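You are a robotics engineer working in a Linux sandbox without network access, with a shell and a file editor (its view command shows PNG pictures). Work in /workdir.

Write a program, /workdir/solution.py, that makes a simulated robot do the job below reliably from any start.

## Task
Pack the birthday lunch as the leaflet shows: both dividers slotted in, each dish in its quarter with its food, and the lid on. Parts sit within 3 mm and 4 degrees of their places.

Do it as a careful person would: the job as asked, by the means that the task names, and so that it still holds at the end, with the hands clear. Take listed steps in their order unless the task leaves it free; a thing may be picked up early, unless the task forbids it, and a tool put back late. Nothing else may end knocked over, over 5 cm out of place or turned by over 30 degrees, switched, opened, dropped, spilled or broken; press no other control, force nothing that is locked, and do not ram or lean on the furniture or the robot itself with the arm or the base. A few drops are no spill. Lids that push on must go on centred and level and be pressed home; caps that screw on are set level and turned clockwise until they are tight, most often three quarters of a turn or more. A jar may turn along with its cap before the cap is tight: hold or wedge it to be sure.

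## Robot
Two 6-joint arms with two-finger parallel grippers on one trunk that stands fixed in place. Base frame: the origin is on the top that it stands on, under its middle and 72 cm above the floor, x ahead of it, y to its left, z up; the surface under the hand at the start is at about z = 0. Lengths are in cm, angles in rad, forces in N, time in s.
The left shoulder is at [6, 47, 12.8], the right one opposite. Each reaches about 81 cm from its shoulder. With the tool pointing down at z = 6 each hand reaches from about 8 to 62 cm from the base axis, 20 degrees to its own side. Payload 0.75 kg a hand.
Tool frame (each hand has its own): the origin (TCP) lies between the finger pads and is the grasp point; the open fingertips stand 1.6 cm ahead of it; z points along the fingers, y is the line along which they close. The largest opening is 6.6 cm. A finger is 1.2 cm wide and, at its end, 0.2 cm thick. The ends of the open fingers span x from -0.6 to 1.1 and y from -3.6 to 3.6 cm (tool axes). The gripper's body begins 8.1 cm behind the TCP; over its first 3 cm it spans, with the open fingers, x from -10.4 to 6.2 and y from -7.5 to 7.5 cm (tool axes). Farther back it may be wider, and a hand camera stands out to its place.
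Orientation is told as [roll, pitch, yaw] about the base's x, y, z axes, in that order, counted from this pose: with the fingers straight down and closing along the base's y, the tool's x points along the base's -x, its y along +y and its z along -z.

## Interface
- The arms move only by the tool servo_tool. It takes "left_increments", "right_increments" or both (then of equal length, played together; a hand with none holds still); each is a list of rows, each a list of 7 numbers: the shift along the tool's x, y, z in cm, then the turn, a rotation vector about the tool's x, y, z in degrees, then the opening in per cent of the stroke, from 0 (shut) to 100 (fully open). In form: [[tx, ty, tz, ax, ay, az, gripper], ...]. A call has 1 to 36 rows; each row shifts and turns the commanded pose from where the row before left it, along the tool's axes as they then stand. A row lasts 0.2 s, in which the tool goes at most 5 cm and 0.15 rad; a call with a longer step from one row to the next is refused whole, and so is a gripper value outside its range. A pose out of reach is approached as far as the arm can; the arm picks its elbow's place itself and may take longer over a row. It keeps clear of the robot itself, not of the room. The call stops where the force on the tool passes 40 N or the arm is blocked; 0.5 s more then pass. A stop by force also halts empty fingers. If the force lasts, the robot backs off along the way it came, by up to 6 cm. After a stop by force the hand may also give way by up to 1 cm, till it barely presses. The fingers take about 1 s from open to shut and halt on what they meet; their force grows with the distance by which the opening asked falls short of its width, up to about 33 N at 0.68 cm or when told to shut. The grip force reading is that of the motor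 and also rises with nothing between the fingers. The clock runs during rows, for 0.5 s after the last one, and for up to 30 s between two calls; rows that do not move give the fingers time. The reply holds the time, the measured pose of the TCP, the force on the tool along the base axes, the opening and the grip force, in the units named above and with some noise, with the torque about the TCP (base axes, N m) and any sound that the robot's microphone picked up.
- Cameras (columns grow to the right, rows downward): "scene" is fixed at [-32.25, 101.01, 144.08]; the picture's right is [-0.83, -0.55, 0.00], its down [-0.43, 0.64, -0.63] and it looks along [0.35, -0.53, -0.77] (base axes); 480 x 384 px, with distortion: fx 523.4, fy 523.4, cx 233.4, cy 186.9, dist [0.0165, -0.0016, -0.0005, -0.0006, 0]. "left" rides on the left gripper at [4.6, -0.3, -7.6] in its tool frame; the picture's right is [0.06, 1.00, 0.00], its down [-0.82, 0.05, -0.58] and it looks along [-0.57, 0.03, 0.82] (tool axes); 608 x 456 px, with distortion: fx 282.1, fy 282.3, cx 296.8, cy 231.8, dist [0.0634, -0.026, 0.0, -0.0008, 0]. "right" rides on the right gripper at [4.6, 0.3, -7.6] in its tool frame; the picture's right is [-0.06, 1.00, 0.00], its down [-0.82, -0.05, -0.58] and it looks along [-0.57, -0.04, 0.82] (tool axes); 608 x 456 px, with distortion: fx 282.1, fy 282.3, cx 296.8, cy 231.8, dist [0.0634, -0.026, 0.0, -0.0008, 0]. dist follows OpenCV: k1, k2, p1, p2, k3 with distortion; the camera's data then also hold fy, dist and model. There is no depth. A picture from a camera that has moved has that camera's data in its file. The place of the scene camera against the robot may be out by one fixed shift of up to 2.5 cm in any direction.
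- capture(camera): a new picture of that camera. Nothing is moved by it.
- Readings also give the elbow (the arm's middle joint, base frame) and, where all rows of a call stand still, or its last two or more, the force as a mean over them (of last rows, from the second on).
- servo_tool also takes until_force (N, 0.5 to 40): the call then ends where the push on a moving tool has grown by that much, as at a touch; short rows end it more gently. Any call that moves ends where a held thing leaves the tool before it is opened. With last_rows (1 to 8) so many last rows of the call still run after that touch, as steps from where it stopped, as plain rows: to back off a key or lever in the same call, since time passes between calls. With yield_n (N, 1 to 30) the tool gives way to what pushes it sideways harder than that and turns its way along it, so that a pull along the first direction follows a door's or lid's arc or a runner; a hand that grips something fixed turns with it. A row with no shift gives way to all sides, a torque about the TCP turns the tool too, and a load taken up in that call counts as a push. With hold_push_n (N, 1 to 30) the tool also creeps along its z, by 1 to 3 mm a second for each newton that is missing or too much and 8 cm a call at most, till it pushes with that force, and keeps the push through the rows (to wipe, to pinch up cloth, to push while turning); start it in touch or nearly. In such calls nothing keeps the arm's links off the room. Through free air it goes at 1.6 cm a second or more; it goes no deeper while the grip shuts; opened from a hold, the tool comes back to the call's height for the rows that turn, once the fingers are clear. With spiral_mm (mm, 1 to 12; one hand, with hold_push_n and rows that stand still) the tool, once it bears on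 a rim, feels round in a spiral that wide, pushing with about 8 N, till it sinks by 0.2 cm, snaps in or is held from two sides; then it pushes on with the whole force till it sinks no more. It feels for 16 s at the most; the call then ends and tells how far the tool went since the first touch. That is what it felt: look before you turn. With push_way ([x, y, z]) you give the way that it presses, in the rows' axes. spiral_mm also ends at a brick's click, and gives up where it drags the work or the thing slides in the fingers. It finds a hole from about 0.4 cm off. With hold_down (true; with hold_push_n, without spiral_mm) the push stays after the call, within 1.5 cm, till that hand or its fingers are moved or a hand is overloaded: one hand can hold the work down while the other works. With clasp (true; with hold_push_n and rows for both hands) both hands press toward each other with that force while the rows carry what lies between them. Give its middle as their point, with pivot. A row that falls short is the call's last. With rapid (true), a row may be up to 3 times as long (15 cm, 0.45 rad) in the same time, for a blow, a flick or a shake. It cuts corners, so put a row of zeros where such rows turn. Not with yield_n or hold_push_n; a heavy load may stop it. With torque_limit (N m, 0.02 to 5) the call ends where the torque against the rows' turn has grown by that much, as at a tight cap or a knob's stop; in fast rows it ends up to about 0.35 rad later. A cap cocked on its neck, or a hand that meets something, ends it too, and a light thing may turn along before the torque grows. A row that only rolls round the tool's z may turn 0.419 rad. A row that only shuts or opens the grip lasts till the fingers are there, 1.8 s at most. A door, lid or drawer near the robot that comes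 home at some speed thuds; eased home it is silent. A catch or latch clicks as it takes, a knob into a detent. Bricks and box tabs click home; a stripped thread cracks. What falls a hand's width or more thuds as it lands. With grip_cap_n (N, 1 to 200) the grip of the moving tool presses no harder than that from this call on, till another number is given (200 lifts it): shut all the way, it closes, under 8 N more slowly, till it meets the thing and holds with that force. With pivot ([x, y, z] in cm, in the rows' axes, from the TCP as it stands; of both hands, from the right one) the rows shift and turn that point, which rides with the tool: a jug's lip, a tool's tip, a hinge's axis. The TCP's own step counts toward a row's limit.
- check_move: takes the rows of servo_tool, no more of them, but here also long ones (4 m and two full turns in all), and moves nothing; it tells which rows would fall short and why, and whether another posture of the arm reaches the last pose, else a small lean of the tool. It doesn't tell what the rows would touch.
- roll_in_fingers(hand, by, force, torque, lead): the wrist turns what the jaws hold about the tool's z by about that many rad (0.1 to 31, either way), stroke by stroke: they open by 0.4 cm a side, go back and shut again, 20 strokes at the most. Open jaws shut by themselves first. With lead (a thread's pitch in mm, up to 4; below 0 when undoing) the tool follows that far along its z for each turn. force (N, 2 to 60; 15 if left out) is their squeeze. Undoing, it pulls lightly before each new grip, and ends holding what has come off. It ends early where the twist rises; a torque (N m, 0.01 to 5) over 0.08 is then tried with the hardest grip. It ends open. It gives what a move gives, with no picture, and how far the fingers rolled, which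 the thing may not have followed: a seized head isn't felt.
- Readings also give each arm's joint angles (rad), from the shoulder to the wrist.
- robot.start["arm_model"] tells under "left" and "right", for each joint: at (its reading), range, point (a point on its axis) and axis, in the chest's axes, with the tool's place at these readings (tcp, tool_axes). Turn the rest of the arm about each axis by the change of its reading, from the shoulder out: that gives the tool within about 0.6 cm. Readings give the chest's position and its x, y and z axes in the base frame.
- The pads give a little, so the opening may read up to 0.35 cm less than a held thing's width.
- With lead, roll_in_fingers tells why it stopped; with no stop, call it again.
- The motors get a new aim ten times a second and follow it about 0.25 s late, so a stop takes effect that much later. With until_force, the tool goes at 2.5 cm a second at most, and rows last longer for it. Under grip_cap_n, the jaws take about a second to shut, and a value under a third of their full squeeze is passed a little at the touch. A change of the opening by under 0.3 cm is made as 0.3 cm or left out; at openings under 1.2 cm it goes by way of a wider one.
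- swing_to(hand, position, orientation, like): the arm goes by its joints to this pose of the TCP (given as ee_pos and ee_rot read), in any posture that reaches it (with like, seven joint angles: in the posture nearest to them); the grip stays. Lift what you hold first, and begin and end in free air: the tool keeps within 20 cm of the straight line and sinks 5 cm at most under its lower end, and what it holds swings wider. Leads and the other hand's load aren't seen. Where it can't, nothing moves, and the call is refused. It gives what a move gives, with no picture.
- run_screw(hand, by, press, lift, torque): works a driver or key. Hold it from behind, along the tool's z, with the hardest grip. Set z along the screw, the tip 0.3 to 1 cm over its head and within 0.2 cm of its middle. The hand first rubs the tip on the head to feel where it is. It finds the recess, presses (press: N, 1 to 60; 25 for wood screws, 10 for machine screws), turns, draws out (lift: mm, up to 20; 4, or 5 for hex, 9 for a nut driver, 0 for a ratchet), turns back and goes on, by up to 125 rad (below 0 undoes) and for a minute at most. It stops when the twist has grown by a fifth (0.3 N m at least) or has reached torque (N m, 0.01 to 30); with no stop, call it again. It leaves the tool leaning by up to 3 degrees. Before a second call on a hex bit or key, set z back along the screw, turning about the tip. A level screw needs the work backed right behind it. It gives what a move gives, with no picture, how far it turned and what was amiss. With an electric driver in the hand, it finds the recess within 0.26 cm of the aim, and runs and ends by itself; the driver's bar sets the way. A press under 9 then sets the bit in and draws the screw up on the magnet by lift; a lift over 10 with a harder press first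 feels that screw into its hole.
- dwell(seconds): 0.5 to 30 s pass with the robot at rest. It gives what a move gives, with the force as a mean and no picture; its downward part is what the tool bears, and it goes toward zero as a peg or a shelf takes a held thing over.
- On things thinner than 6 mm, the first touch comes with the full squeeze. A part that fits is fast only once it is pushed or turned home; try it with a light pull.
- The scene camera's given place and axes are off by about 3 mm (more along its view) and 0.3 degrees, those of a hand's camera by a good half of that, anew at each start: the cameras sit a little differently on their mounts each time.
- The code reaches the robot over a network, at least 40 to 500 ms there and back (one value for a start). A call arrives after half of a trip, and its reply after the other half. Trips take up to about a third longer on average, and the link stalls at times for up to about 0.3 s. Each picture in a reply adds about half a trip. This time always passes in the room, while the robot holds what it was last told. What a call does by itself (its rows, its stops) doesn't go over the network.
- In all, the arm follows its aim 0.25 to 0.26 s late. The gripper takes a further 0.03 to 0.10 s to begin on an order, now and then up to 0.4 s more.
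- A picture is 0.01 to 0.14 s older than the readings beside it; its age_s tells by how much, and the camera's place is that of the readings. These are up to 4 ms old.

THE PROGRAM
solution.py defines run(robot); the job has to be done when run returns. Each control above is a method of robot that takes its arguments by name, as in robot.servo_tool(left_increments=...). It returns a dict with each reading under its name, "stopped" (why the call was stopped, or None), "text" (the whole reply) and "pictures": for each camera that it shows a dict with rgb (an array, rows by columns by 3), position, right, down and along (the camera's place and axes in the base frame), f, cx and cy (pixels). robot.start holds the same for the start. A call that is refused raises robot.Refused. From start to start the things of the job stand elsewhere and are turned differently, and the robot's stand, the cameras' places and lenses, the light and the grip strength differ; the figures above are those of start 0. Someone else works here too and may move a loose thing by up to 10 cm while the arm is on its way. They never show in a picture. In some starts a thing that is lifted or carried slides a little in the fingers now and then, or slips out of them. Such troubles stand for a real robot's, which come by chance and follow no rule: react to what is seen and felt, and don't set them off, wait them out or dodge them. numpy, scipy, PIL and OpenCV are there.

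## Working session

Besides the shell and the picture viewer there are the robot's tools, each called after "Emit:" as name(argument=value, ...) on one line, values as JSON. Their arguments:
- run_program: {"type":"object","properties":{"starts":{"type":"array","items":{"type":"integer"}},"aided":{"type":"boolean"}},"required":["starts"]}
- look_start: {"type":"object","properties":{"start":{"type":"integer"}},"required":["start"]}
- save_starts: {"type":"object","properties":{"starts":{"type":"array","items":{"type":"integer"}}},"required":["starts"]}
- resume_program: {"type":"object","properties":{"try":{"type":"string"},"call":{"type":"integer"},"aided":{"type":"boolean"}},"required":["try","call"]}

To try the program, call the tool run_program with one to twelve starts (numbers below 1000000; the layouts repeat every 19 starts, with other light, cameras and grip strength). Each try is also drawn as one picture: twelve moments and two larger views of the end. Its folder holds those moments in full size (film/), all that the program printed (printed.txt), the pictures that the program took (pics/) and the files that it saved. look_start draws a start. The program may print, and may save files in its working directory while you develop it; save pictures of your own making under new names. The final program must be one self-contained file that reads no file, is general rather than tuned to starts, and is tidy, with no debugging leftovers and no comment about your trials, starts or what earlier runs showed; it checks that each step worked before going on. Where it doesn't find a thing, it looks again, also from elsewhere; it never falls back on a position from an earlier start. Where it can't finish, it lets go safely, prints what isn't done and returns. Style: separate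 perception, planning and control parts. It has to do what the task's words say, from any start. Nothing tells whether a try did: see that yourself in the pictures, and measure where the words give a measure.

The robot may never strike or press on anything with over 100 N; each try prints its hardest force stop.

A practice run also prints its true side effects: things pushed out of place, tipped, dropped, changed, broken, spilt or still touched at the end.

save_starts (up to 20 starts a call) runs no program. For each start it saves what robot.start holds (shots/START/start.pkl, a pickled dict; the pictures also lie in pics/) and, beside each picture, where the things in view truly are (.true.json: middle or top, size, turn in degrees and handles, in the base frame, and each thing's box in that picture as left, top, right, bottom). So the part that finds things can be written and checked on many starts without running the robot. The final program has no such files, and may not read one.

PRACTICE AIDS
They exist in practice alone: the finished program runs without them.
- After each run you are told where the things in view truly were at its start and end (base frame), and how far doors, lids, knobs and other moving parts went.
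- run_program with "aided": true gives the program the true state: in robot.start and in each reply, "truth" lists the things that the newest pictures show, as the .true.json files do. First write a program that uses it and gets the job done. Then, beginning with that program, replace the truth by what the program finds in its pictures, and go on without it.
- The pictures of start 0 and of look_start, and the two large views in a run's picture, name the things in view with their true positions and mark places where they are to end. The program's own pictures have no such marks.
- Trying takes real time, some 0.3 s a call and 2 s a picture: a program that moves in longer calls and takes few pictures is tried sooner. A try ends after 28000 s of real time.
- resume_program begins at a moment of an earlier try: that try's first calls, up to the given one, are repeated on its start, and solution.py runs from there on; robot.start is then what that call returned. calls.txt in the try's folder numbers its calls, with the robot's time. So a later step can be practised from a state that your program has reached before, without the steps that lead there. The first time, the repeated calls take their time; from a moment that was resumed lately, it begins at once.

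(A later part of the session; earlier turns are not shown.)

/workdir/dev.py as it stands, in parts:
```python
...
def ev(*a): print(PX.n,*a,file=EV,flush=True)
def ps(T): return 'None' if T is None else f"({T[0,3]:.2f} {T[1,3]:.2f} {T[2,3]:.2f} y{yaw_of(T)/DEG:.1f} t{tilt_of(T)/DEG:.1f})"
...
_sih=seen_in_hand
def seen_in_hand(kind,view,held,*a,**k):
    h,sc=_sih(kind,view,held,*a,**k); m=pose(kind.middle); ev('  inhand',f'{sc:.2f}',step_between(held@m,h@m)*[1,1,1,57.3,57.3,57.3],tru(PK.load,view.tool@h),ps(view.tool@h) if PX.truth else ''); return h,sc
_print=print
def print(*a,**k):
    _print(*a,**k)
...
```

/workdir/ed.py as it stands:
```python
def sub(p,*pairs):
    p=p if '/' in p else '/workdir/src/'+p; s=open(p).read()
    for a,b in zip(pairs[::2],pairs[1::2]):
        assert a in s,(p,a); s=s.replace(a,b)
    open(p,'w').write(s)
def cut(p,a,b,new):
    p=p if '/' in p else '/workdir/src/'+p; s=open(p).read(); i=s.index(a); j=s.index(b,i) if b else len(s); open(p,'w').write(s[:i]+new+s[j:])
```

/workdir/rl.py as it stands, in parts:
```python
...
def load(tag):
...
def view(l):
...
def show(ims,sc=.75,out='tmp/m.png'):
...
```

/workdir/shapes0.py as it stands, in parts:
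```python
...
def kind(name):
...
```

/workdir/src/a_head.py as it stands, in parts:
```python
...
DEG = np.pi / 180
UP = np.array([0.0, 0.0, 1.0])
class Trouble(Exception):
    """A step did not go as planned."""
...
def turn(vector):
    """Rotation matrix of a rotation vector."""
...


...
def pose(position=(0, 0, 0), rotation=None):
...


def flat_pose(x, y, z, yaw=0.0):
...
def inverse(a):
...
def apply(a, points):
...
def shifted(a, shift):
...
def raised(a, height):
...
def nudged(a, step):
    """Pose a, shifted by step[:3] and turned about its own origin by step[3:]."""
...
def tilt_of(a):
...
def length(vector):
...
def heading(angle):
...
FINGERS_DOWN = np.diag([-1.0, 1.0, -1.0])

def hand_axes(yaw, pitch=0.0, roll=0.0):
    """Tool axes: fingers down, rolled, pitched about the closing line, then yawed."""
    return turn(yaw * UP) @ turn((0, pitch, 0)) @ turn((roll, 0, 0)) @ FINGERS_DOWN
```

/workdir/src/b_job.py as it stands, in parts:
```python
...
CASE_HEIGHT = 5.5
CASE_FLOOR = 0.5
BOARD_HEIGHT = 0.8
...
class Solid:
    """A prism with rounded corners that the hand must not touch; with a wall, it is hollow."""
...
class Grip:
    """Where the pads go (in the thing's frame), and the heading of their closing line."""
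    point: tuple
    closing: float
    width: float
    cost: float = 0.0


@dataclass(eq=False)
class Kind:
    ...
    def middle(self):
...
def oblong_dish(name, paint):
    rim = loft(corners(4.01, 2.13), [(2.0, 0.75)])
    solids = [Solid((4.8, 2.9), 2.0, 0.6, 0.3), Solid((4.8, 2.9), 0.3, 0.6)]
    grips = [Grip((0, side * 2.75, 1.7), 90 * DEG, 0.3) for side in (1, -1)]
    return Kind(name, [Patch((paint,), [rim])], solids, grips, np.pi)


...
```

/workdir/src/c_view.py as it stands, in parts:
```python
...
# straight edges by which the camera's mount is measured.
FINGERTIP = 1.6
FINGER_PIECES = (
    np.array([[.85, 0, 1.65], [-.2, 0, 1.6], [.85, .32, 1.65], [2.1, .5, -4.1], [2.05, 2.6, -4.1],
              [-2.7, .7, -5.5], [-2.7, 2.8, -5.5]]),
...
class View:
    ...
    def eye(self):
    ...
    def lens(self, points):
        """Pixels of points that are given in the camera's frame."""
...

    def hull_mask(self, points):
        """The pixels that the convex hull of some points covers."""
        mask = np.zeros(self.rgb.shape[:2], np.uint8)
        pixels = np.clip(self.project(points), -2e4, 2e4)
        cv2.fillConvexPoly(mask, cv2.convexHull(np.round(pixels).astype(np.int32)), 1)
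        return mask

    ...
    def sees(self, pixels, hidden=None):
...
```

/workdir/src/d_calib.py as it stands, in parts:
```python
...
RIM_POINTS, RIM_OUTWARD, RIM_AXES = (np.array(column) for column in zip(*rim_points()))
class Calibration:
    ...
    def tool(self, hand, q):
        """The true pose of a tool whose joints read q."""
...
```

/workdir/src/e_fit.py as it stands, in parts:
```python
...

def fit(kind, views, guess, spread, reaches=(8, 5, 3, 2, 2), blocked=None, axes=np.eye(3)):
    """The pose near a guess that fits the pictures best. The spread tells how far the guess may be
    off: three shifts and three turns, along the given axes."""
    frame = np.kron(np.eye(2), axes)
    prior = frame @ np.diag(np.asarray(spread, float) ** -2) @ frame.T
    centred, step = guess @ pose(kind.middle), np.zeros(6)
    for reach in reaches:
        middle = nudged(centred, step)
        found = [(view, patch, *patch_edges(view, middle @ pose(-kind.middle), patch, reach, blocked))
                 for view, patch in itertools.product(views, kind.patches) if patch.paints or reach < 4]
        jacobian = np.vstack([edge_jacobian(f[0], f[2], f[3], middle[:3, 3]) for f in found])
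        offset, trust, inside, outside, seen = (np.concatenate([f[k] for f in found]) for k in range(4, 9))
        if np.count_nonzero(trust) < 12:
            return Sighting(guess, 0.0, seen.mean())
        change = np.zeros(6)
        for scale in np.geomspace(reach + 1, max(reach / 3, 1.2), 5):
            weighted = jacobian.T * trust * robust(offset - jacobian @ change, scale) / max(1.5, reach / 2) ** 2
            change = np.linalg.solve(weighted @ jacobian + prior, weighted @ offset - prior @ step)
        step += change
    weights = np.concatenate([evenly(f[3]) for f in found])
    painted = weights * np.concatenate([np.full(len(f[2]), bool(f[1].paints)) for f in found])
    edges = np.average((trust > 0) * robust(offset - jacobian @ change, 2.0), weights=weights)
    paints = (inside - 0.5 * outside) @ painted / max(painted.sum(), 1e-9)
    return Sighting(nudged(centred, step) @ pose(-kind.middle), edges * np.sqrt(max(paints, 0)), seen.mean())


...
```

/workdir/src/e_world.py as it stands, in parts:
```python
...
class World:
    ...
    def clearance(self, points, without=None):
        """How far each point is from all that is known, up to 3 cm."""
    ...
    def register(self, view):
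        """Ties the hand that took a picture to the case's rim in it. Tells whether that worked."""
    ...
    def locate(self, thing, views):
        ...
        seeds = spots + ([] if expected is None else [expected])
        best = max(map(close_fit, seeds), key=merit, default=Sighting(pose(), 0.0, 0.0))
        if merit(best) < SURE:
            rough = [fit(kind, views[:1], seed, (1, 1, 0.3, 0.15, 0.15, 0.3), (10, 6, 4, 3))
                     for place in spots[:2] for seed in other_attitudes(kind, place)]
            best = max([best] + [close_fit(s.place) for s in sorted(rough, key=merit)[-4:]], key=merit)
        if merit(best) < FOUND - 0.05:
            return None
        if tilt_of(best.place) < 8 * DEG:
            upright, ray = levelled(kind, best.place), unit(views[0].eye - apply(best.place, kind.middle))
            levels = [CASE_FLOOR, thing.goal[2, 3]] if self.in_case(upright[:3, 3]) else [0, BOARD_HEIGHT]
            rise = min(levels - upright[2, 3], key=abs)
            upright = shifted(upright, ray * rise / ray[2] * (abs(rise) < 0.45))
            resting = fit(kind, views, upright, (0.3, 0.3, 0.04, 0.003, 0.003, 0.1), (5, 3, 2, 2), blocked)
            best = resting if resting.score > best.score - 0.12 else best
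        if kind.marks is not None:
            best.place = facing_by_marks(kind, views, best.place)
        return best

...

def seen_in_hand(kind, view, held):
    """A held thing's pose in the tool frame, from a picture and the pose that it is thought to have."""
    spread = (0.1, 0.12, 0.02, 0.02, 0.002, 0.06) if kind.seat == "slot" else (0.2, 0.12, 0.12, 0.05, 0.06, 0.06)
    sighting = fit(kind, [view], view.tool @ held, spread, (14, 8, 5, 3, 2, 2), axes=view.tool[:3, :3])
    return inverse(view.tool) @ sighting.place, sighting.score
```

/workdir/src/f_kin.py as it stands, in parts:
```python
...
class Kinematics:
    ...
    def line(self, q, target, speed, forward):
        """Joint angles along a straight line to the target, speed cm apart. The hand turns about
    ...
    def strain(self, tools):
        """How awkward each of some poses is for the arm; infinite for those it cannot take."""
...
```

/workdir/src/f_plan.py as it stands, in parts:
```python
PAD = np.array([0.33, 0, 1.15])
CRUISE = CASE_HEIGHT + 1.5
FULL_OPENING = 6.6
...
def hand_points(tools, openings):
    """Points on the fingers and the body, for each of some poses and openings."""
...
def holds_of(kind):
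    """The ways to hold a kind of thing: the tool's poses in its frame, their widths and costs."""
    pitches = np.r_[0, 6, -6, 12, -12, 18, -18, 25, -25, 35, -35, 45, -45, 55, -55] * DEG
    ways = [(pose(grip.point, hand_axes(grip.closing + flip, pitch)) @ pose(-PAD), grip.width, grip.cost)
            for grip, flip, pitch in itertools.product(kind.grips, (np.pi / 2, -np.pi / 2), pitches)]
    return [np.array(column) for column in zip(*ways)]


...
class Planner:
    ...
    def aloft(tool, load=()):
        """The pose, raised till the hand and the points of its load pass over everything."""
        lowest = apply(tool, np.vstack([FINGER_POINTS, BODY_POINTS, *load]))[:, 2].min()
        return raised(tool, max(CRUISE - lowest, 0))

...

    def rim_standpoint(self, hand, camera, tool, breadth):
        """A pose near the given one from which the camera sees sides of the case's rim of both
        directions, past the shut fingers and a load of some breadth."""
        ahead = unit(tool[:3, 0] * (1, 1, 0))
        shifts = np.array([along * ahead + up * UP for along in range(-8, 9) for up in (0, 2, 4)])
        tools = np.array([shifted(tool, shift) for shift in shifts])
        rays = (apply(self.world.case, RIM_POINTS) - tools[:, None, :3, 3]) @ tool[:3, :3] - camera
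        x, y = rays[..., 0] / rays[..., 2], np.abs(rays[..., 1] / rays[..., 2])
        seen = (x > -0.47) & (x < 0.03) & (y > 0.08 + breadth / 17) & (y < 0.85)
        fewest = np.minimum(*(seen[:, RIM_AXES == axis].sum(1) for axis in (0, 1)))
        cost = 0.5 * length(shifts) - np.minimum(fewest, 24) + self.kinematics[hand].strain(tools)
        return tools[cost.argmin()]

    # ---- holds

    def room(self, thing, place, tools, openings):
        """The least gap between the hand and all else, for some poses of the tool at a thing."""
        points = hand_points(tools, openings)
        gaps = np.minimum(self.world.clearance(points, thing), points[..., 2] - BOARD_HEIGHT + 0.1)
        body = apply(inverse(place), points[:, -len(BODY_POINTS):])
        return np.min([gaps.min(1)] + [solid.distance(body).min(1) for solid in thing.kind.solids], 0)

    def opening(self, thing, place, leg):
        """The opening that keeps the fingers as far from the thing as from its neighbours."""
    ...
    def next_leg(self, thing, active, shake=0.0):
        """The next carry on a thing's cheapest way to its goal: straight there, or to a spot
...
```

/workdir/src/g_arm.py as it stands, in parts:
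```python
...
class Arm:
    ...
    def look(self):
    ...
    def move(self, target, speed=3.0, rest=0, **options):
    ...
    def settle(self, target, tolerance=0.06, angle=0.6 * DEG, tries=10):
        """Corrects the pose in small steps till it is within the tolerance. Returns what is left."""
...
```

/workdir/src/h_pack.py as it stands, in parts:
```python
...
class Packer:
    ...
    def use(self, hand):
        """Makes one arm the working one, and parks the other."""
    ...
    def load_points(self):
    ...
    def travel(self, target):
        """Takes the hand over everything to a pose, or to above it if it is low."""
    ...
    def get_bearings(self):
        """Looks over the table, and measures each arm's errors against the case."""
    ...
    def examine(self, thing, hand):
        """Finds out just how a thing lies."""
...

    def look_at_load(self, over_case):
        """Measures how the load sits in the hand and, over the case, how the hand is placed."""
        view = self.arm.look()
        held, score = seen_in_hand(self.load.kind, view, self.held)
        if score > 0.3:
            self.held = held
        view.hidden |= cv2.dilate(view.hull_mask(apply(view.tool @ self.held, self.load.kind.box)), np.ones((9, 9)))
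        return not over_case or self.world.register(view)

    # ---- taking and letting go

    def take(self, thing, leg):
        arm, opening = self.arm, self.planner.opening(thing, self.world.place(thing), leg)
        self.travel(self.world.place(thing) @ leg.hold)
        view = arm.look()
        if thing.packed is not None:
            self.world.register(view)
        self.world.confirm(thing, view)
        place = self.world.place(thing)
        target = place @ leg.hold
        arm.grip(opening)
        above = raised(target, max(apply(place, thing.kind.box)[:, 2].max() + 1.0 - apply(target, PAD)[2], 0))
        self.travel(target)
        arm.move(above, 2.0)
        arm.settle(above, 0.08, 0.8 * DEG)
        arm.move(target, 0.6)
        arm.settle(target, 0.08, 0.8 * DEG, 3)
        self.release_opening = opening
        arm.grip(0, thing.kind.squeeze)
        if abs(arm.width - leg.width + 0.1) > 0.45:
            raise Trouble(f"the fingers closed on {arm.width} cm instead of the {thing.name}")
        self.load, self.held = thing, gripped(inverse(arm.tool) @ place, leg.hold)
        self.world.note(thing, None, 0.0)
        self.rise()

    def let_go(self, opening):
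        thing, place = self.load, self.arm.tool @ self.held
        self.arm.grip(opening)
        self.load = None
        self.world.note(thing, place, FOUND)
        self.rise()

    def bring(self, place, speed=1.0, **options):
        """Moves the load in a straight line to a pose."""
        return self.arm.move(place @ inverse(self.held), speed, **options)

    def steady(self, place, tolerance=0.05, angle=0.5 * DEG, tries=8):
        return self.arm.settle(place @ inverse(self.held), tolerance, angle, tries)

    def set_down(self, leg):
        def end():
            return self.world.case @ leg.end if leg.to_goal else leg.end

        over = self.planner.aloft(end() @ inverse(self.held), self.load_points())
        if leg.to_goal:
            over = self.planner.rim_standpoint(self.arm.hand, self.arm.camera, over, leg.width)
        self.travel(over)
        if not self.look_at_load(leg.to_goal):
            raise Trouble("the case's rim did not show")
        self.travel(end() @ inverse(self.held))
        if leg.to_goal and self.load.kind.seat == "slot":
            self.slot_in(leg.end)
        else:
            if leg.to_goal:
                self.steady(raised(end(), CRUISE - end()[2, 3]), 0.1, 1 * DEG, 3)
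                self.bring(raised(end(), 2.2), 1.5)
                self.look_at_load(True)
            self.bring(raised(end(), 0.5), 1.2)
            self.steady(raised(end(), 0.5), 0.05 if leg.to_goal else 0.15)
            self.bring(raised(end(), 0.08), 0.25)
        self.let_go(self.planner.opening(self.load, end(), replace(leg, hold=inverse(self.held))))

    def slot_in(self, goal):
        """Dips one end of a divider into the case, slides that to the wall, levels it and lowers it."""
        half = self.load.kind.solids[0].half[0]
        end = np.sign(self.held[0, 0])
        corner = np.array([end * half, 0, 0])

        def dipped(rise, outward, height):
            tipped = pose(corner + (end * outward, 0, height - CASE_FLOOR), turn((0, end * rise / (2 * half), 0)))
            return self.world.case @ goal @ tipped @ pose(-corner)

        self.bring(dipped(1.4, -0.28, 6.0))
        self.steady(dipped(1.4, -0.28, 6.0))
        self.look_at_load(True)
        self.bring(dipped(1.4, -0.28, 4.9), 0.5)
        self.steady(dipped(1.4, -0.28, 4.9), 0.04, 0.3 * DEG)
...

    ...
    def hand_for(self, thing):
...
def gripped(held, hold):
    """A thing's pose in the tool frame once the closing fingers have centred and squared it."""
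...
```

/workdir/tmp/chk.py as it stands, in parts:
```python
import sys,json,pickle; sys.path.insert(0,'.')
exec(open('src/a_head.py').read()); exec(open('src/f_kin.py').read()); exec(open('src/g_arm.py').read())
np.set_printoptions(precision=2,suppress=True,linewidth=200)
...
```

View /workdir/tmp/m.png

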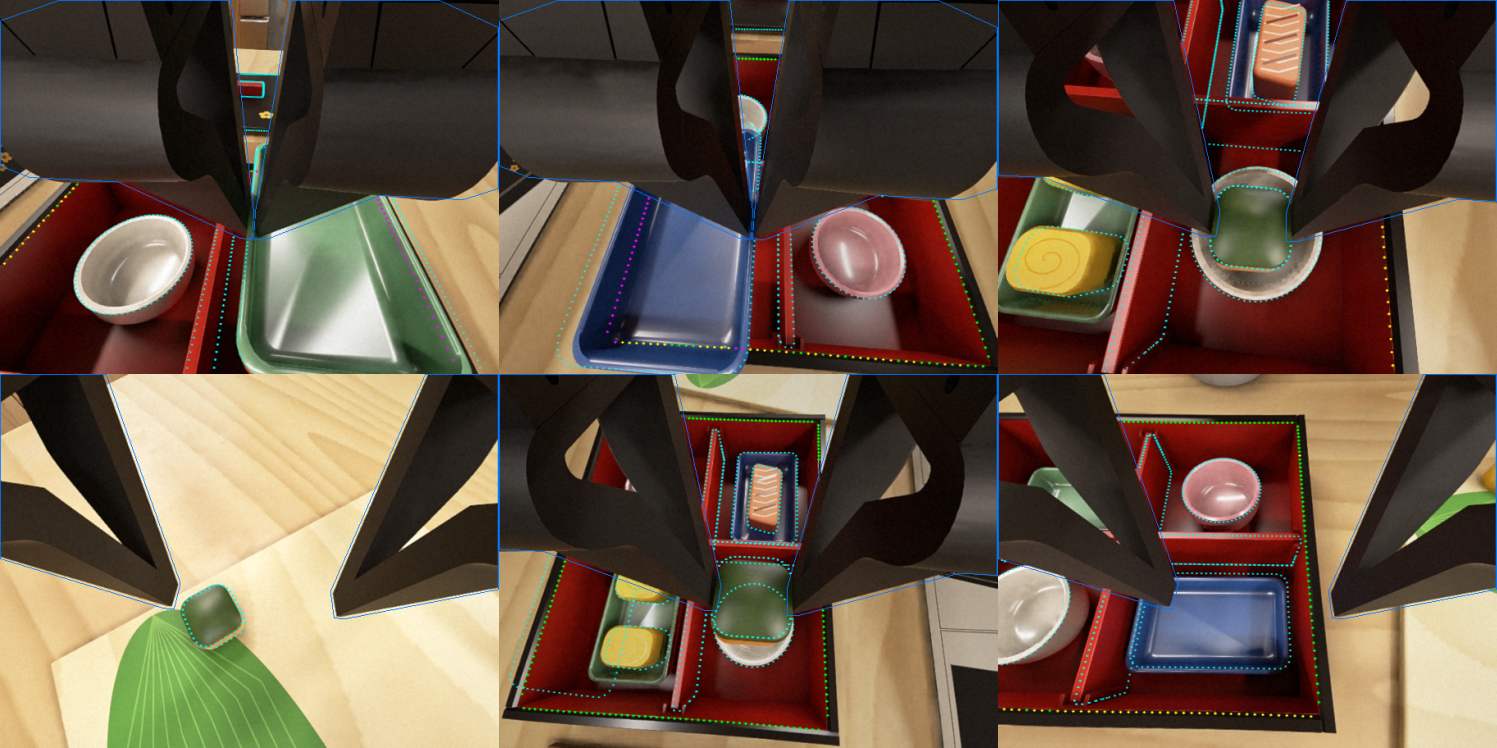

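```bash
cd /workdir && python3 - <<'EOF'
from ed import *
sub('b_job.py','CASE_FLOOR = 0.5','CASE_FLOOR = 0.6',"Solid((4.8, 2.9), 0.3, 0.6)]","Solid((4.8, 2.9), 0.4, 0.6)]",
'''    """Where the pads go (in the thing's frame), and the heading of their closing line."""''','''    """Where the pads go (in the thing's frame), the heading of their closing line, and how far
    the hand leans along that line."""''',
"    cost: float = 0.0\n","    cost: float = 0.0\n    lean: float = 0.0\n",
"90 * DEG, 0.3) for side in (1, -1)]","90 * DEG, 0.3, 0.0, -side * 4 * DEG) for side in (1, -1)]")
sub('a_head.py','''def hand_axes(yaw, pitch=0.0, roll=0.0):
    """Tool axes: fingers down, rolled, pitched about the closing line, then yawed."""
    return turn(yaw * UP) @ turn((0, pitch, 0)) @ turn((roll, 0, 0)) @ FINGERS_DOWN
''','''def hand_axes(yaw, pitch=0.0):
    """Tool axes: fingers down, pitched about the closing line, then yawed."""
    return turn(yaw * UP) @ turn((0, pitch, 0)) @ FINGERS_DOWN
''')
sub('f_plan.py',"CRUISE = CASE_HEIGHT + 1.5","CRUISE = CASE_HEIGHT + 1.7",
'''    ways = [(pose(grip.point, hand_axes(grip.closing + flip, pitch)) @ pose(-PAD), grip.width, grip.cost)
            for grip, flip, pitch in itertools.product(kind.grips, (np.pi / 2, -np.pi / 2), pitches)]
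''','''    ways = []
    for grip, flip, pitch in itertools.product(kind.grips, (np.pi / 2, -np.pi / 2), pitches):
        axes = turn(grip.lean * np.cross(UP, heading(grip.closing))) @ hand_axes(grip.closing + flip, pitch)
        ways.append((pose(grip.point, axes) @ pose(-PAD), grip.width, grip.cost))
''')
cut('f_plan.py','    def rim_standpoint','    # ---- holds','''    def rim_standpoint(self, view, tool, least_rise):
        """A pose near the given one from which the camera sees sides of the case's rim of both
        directions, past what hides parts of the given view."""
        shifts = np.array(list(itertools.product(range(-8, 9, 2), range(-8, 9, 2), (least_rise, least_rise + 3))))
        tools, rim = np.array([shifted(tool, shift) for shift in shifts]), apply(self.world.case, RIM_POINTS)
        seen = view.sees(view.lens(np.array([apply(inverse(tool @ view.mount), rim) for tool in tools])),
                         cv2.dilate(view.hidden, np.ones((25, 25))))
        fewest = np.minimum(*(seen[:, RIM_AXES == axis].sum(1) for axis in (0, 1)))
        cost = 0.7 * length(shifts) - np.minimum(fewest, 28) + self.kinematics[view.hand].strain(tools)
        cost[self.world.clearance(hand_points(tools, view.width)).min(1) < 1] = np.inf
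        return tools[cost.argmin()] if np.isfinite(cost.min()) else tool

''')
sub('e_fit.py','blocked=None, axes=np.eye(3)):','blocked=None, frame=None):',
'''    off: three shifts and three turns, along the given axes."""
    frame = np.kron(np.eye(2), axes)
    prior = frame @ np.diag(np.asarray(spread, float) ** -2) @ frame.T
    centred, step = guess @ pose(kind.middle), np.zeros(6)
''','''    off: three shifts and three turns in a frame, by default the base's axes at the thing's middle."""
    frame = pose(apply(guess, kind.middle)) if frame is None else frame
    axes = np.kron(np.eye(2), frame[:3, :3])
    prior = axes @ np.diag(np.asarray(spread, float) ** -2) @ axes.T
    in_frame, step = inverse(frame) @ guess, np.zeros(6)
''','''        middle = nudged(centred, step)
''','''        moved = nudged(frame, step)
''','middle @ pose(-kind.middle), patch','moved @ in_frame, patch','f[3], middle[:3, 3])','f[3], moved[:3, 3])','nudged(centred, step) @ pose(-kind.middle)','nudged(frame, step) @ in_frame')
sub('c_view.py','''    def hull_mask(self''','''    def hide(self, points):
        """Leaves the hull of some points out of what is looked at."""
        self.hidden = self.hidden | cv2.dilate(self.hull_mask(points), np.ones((9, 9), np.uint8))

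    def hull_mask(self''')
cut('e_world.py','def seen_in_hand',None,'''def seen_in_hand(kind, view, held):
    """A held thing's sighting in the tool frame, from a picture and the pose that it is thought to have."""
    spread = (0.1, 0.05, 0.02, 0.02, 0.002, 0.03) if kind.seat == "slot" else (0.2, 0.06, 0.06, 0.1, 0.012, 0.03)
    if not kind.grips[0].lean:
        spread = (*spread[:3], 0.012, *spread[4:])
    sighting = fit(kind, [view], view.tool @ held, spread, (18, 10, 6, 4, 3, 2, 2), frame=view.tool @ pose(PAD))
    return replace(sighting, place=inverse(view.tool) @ sighting.place)


''')
sub('f_plan.py','PAD = np.array([0.33, 0, 1.15])\n','')
sub('c_view.py','FINGERTIP = 1.6\n','FINGERTIP = 1.6\nPAD = np.array([0.33, 0, 1.15])\n')
sub('e_world.py','        if tilt_of(best.place) < 8 * DEG:','        if tilt_of(best.place) < 16 * DEG:','best = resting if resting.score > best.score - 0.12 else best','best = resting if resting.score > best.score - 0.12 or tilt_of(best.place) < 6 * DEG else best')
cut('h_pack.py','    def look_at_load','    # ---- taking','''    def look_at_load(self):
        """Measures how the load sits in the hand. Returns the picture, with the load left out."""
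        view = self.arm.look()
        sighting = seen_in_hand(self.load.kind, view, self.held)
        if sighting.score > 0.3:
            self.held = sighting.place
        view.hide(apply(view.tool @ self.held, self.load.kind.box))
        return view

    def resting_grip(self):
        """The load's pose in the tool frame once it stands on something and no longer droops."""
        closing = self.held[:3, :3] @ self.hold[:3, 1]
        return pose(PAD, turn((-np.arctan2(closing[2], closing[1]), 0, 0))) @ pose(-PAD) @ self.held

''')
sub('h_pack.py','''        self.load, self.held = thing, gripped(inverse(arm.tool) @ place, leg.hold)
''','''        self.load, self.held, self.hold = thing, gripped(inverse(arm.tool) @ place, leg.hold), leg.hold
''','place @ inverse(self.held), speed','place @ inverse(self.resting_grip()), speed','place @ inverse(self.held), tol','place @ inverse(self.resting_grip()), tol',
'self.load, self.arm.tool @ self.held','self.load, self.arm.tool @ self.resting_grip()',
'''        self.steady(dipped(1.4, -0.28, 6.0))
        self.look_at_load(True)
''','''        self.steady(dipped(1.4, -0.28, 6.0))
        self.world.register(self.look_at_load())
''')
cut('h_pack.py','    def set_down','    def slot_in','''    def set_down(self, leg):
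        def end():
            return self.world.case @ leg.end if leg.to_goal else leg.end

        def over():
            return self.planner.aloft(end() @ inverse(self.resting_grip()), self.load_points())

        view = self.look_at_load()
        if leg.to_goal:
            for rise in (0, 4, 8):
                self.travel(self.planner.rim_standpoint(view, over(), rise))
                if self.world.register(self.look_at_load()):
                    break
            else:
                raise Trouble("the case's rim did not show")
        self.travel(over())
        if leg.to_goal and self.load.kind.seat == "slot":
            self.slot_in(leg.end)
        else:
            if leg.to_goal:
                self.arm.settle(over(), 0.1, 1 * DEG, 3)
                self.bring(raised(end(), 2.2), 1.5)
                self.world.register(self.look_at_load())
            self.bring(raised(end(), 1.0), 1.2)
            self.steady(raised(end(), 1.0), 0.05 if leg.to_goal else 0.15)
            self.bring(raised(end(), 0.1), 0.3)
        self.let_go(self.planner.opening(self.load, end(), replace(leg, hold=inverse(self.resting_grip()))))

''')
sub('/workdir/dev.py',"h,sc=_sih(kind,view,held,*a,**k); m=pose(kind.middle);","r=_sih(kind,view,held,*a,**k); h,sc=r.place,r.score; m=pose(kind.middle);","return h,sc","return r")
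EOF
cat > x2.py <<'EOF'
def main(pk):
    pk.get_bearings(); t=pk.world.things[-1]
    pk.examine(t,pk.hand_for(t)); leg=pk.planner.next_leg(t,pk.arm.hand); pk.use(leg.hand); pk.take(t,leg); pk.look_at_load()
    R=pk.arm; L=pk.arms['left']; C=pk.world.case
    pk.travel(C@flat_pose(0,0,14)@inverse(pk.held)); pk.look_at_load()
    for z in (9,13):
        R2=hand_axes(-90*DEG,-62*DEG); T=pose(np.array([C[0,3]+6*(z>10),C[1,3]+21,z]),R2)
        L.move(T,3,1); L.look()
    L.move(raised(L.tool,-2),3,1)
    pk.bring(C@flat_pose(0,0,6.5)); pk.steady(C@flat_pose(0,0,6.5)); pk.look_at_load(); L.look()
    pk.bring(C@flat_pose(0,0,5.7)); pk.steady(C@flat_pose(0,0,5.7)); L.look()
    pk.bring(C@flat_pose(0,0,4.2),.2,until_force=12); ev(ps(R.tool@pk.held)); L.look(); pk.look_at_load()
    pk.let_go(3); L.look()
EOF
./build.sh dev.py x2.py && python3 -c "import solution" && rm -f events.txt
```

```text
(no output)
```

Emit:
run_program(starts=[19], aided=true)

```text
start 19: the program ran to its end; ended at 115 s after 72 calls; force stops 0; side effects: none; picture: runs/013_start19/film.png
truly, at the start (base frame, cm): lacquer lunch case middle [27.2, -3.6, 2.8], turned -88.0 degrees; long divider middle [29.5, -20.0, 2.8], turned 0.0 degrees; short divider middle [29.5, -24.4, 2.8], turned 0.0 degrees; blue oblong dish middle [44.2, 35.3, 1.8], turned -102.0 degrees; green oblong dish middle [41.6, 23.1, 1.8], turned -102.0 degrees; white round dish middle [35.4, 33.1, 2.2], turned -102.0 degrees; pink round dish middle [32.8, 20.8, 2.2], turned -102.0 degrees; grilled salmon piece middle [25.5, 39.8, 1.8], turned -102.0 degrees; omelette slice middle [22.4, 39.8, 2.0], turned 169.0 degrees; omelette slice middle [19.3, 25.5, 2.0], turned 138.0 degrees;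 simmered pumpkin piece middle [32.0, 41.5, 2.3], turned -102.0 degrees; moulded rice middle [26.6, 31.4, 2.4], turned -156.0 degrees; lacquer lid middle [30.5, -38.5, 1.5], turned 0.0 degrees; cypress serving board middle [33.0, 29.5, 0.4], turned -102.0 degrees; birthday lunch leaflet middle [56.2, -1.8, 13.3], turned -92.0 degrees; divider stand middle [29.5, -22.2, 1.0], turned 0.0 degrees
truly, at the end (base frame, cm): lacquer lunch case middle [27.2, -3.6, 2.8], turned -88.0 degrees; long divider middle [29.5, -20.0, 2.8], turned 0.0 degrees; short divider middle [29.5, -24.4, 2.8], turned 0.0 degrees; blue oblong dish middle [44.2, 35.3, 1.8], turned -102.0 degrees; green oblong dish middle [41.6, 23.1, 1.8], turned -102.0 degrees; white round dish middle [35.4, 33.1, 2.2], turned -102.0 degrees; pink round dish middle [32.8, 20.8, 2.2], turned -102.0 degrees; grilled salmon piece middle [25.5, 39.8, 1.8], turned -102.0 degrees; omelette slice middle [22.4, 39.8, 2.0], turned 169.0 degrees; omelette slice middle [19.3, 25.5, 2.0], turned 138.0 degrees; simmered pumpkin piece middle [32.0, 41.5, 2.3], turned -102.0 degrees; moulded rice middle [26.6, 31.4, 2.4], turned -156.0 degrees; lacquer lid middle [27.2, -3.7, 6.4], turned -88.0 degrees; cypress serving board middle [33.0, 29.5, 0.4], turned -102.0 degrees; divider stand middle [29.5, -22.2, 1.0], turned 0.0 degrees; birthday lunch leaflet middle [56.2, -1.8, 13.3], turned -92.0 degrees
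calls 72 t 114.2
```

```bash
cd /workdir && tail -n 9 runs/013_start19/events.txt; tail -n 16 runs/013_start19/texts.txt | cut -c1-330 | sed 's/right joints allow[^]]*]//'; python3 - <<'EOF'
from rl import *
L=load('013_start19'); ns=[n for n in L if n>45]; print(ns)
show([view(L[n]).rgb for n in ns[:9]],.82)
EOF
```

```text
36 locate lid r 0.68/0.68 (30.71 -38.52 -0.01 y1.0 t0.3) true(30.5 -38.5 0.0 y0.0 t0)
44   took r goal cost 0.0 pitch 0 open 3.20 w 1.55
45   inhand 0.56 [-0.04 -0.   -0.01 -0.22 -0.33  0.15] true(30.6 -38.7 7.3 y0.0 t0) (30.69 -38.61 7.41 y0.9 t1.0)
47   inhand 0.61 [-0.    0.01 -0.02 -0.04  0.04 -0.06] true(26.9 -3.7 13.5 y-88.0 t1) (27.01 -3.55 13.76 y-87.0 t0.3)
62   inhand 0.63 [-0.    0.   -0.    0.03  0.05  0.01] true(27.2 -3.8 6.0 y-88.0 t1) (27.41 -3.70 6.34 y-87.1 t0.4)
66 (27.30 -3.61 5.04 y-87.2 t0.2)
68   inhand 0.55 [ 0.    0.01 -0.11 -0.33 -0.27  0.02] true(27.2 -3.7 4.9 y-88.0 t0) (27.35 -3.55 5.14 y-87.2 t0.6)
57 servo_tool right t=103.1 pos=[27.54, -4.24, 9.5] F=[-2.7, -3.2, -3.0] w=1.55 ff=28.7 | 
58 servo_tool right t=104.0 pos=[27.48, -4.4, 9.4] F=[2.5, 4.0, -2.5] w=1.55 ff=28.7 | 
59 servo_tool right t=105.0 pos=[27.55, -4.2, 9.74] F=[0.9, 0.3, -3.9] w=1.55 ff=28.7 | 
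60 servo_tool right t=105.8 pos=[27.46, -4.37, 9.53] F=[1.6, 4.2, -1.4] w=1.55 ff=28.6 | 
61 servo_tool right t=106.7 pos=[27.45, -4.37, 9.43] F=[-2.5, -2.8, -3.7] w=1.55 ff=28.8 | 
62 capture right t=None pos=None F=None w=None ff=None | taken
63 capture left t=None pos=None F=None w=None ff=None | taken
64 servo_tool right t=108.2 pos=[27.47, -4.27, 8.68] F=[0.5, 0.6, 0.1] w=1.55 ff=28.6 | 
65 capture left t=None pos=None F=None w=None ff=None | taken
66 servo_tool right t=110.5 pos=[27.4, -4.2, 8.1] F=[-0.5, -0.1, -0.7] w=1.55 ff=29.0 |  stopped in row 6 (right hand): the force on the tool changed by as much as was asked; the commanded pose now lies on the row's line, as far along as the tool got
67 capture left t=None pos=None F=None w=None ff=None | taken
68 capture right t=None pos=None F=None w=None ff=None | taken
69 servo_tool right t=112.4 pos=[27.37, -4.33, 8.09] F=[-0.2, 0.2, -0.2] w=2.94 ff=0.0 | 
70 servo_tool right t=113.2 pos=[27.48, -4.15, 9.87] F=[0.8, -0.7, -1.5] w=2.94 ff=0.0 | 
71 swing_to right t=114.2 pos=[27.59, -3.89, 9.76] F=[1.8, 3.5, 0.5] w=2.94 ff=0.0 | 
72 capture left t=None pos=None F=None w=None ff=None | taken
[47, 49, 51, 62, 63, 65, 67, 68, 72]
```

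View /workdir/tmp/m.png

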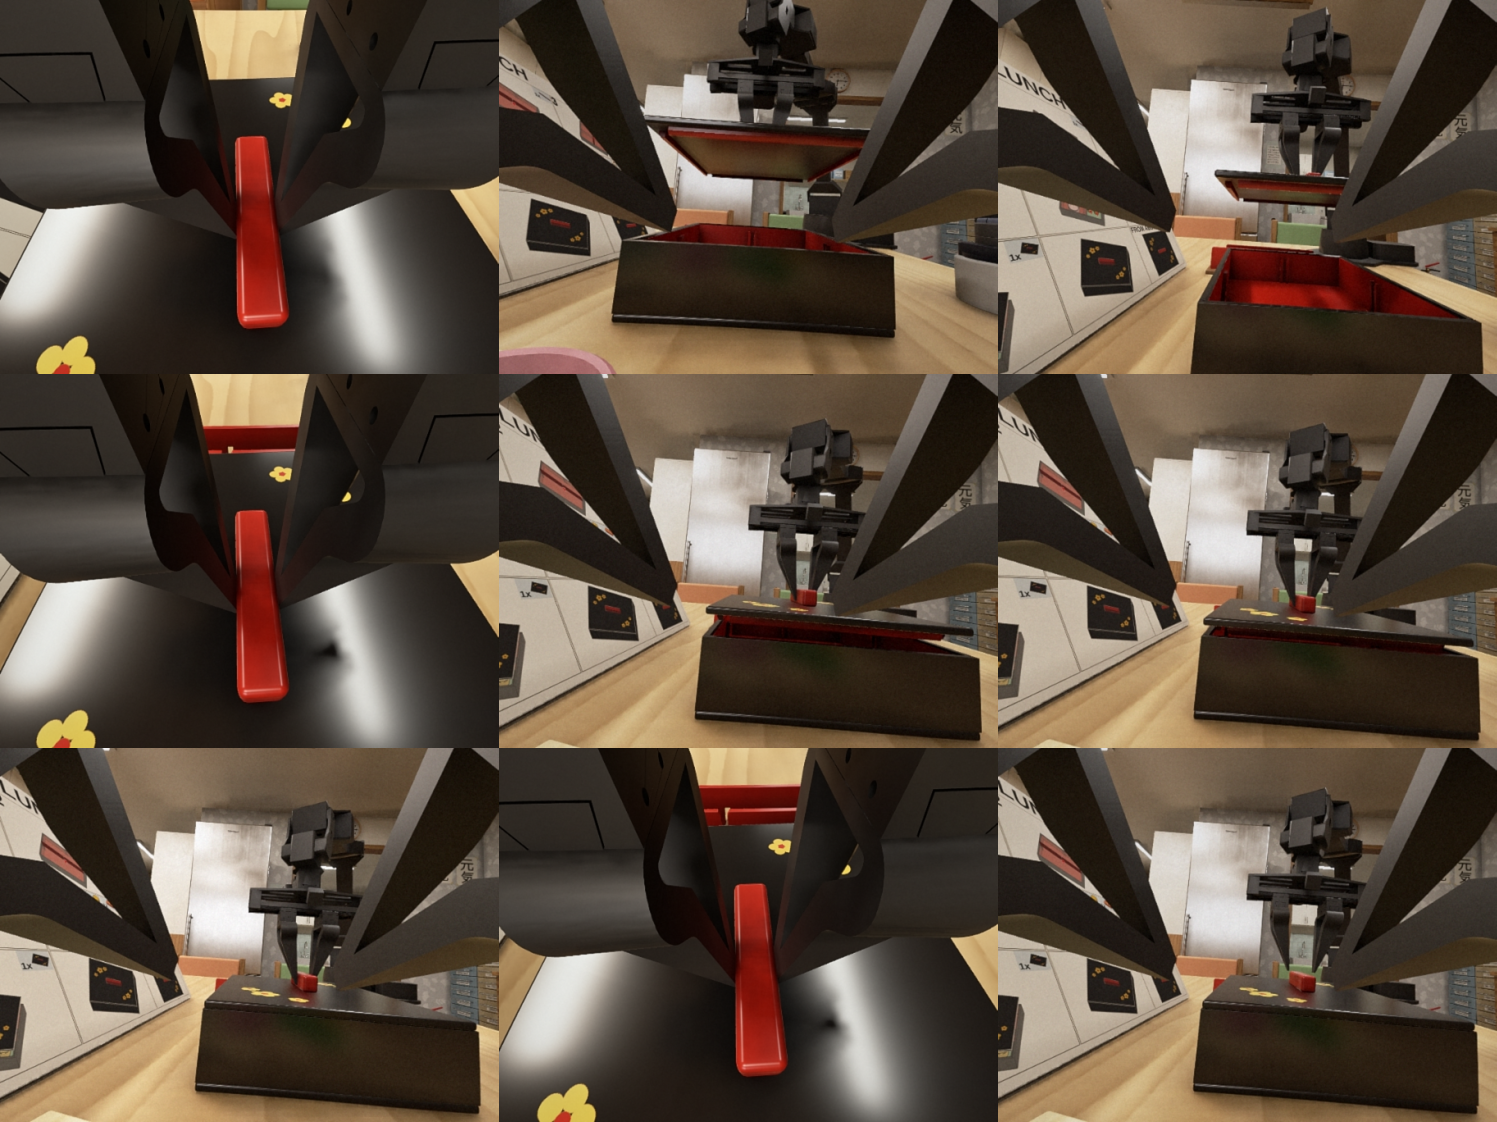

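```bash
cd /workdir && python3 - <<'EOF'
from rl import *
L=load('013_start19'); ims=[]
for n,box in ((49,(170,130,470,230)),(51,(255,195,435,255)),(63,(245,265,595,345))):
    im=view(L[n]).rgb[::-1,::-1]; x0,y0,x1,y1=box; c=(255*(im[y0:y1,x0:x1]/255)**.6).astype(np.uint8); s=1400/(x1-x0)
    ims.append(cv2.resize(c,None,fx=s,fy=s,interpolation=cv2.INTER_CUBIC))
cv2.imwrite('tmp/m.png',np.vstack([i[:,:1399] for i in ims])[...,::-1])
EOF
```

```text
(no output)
```

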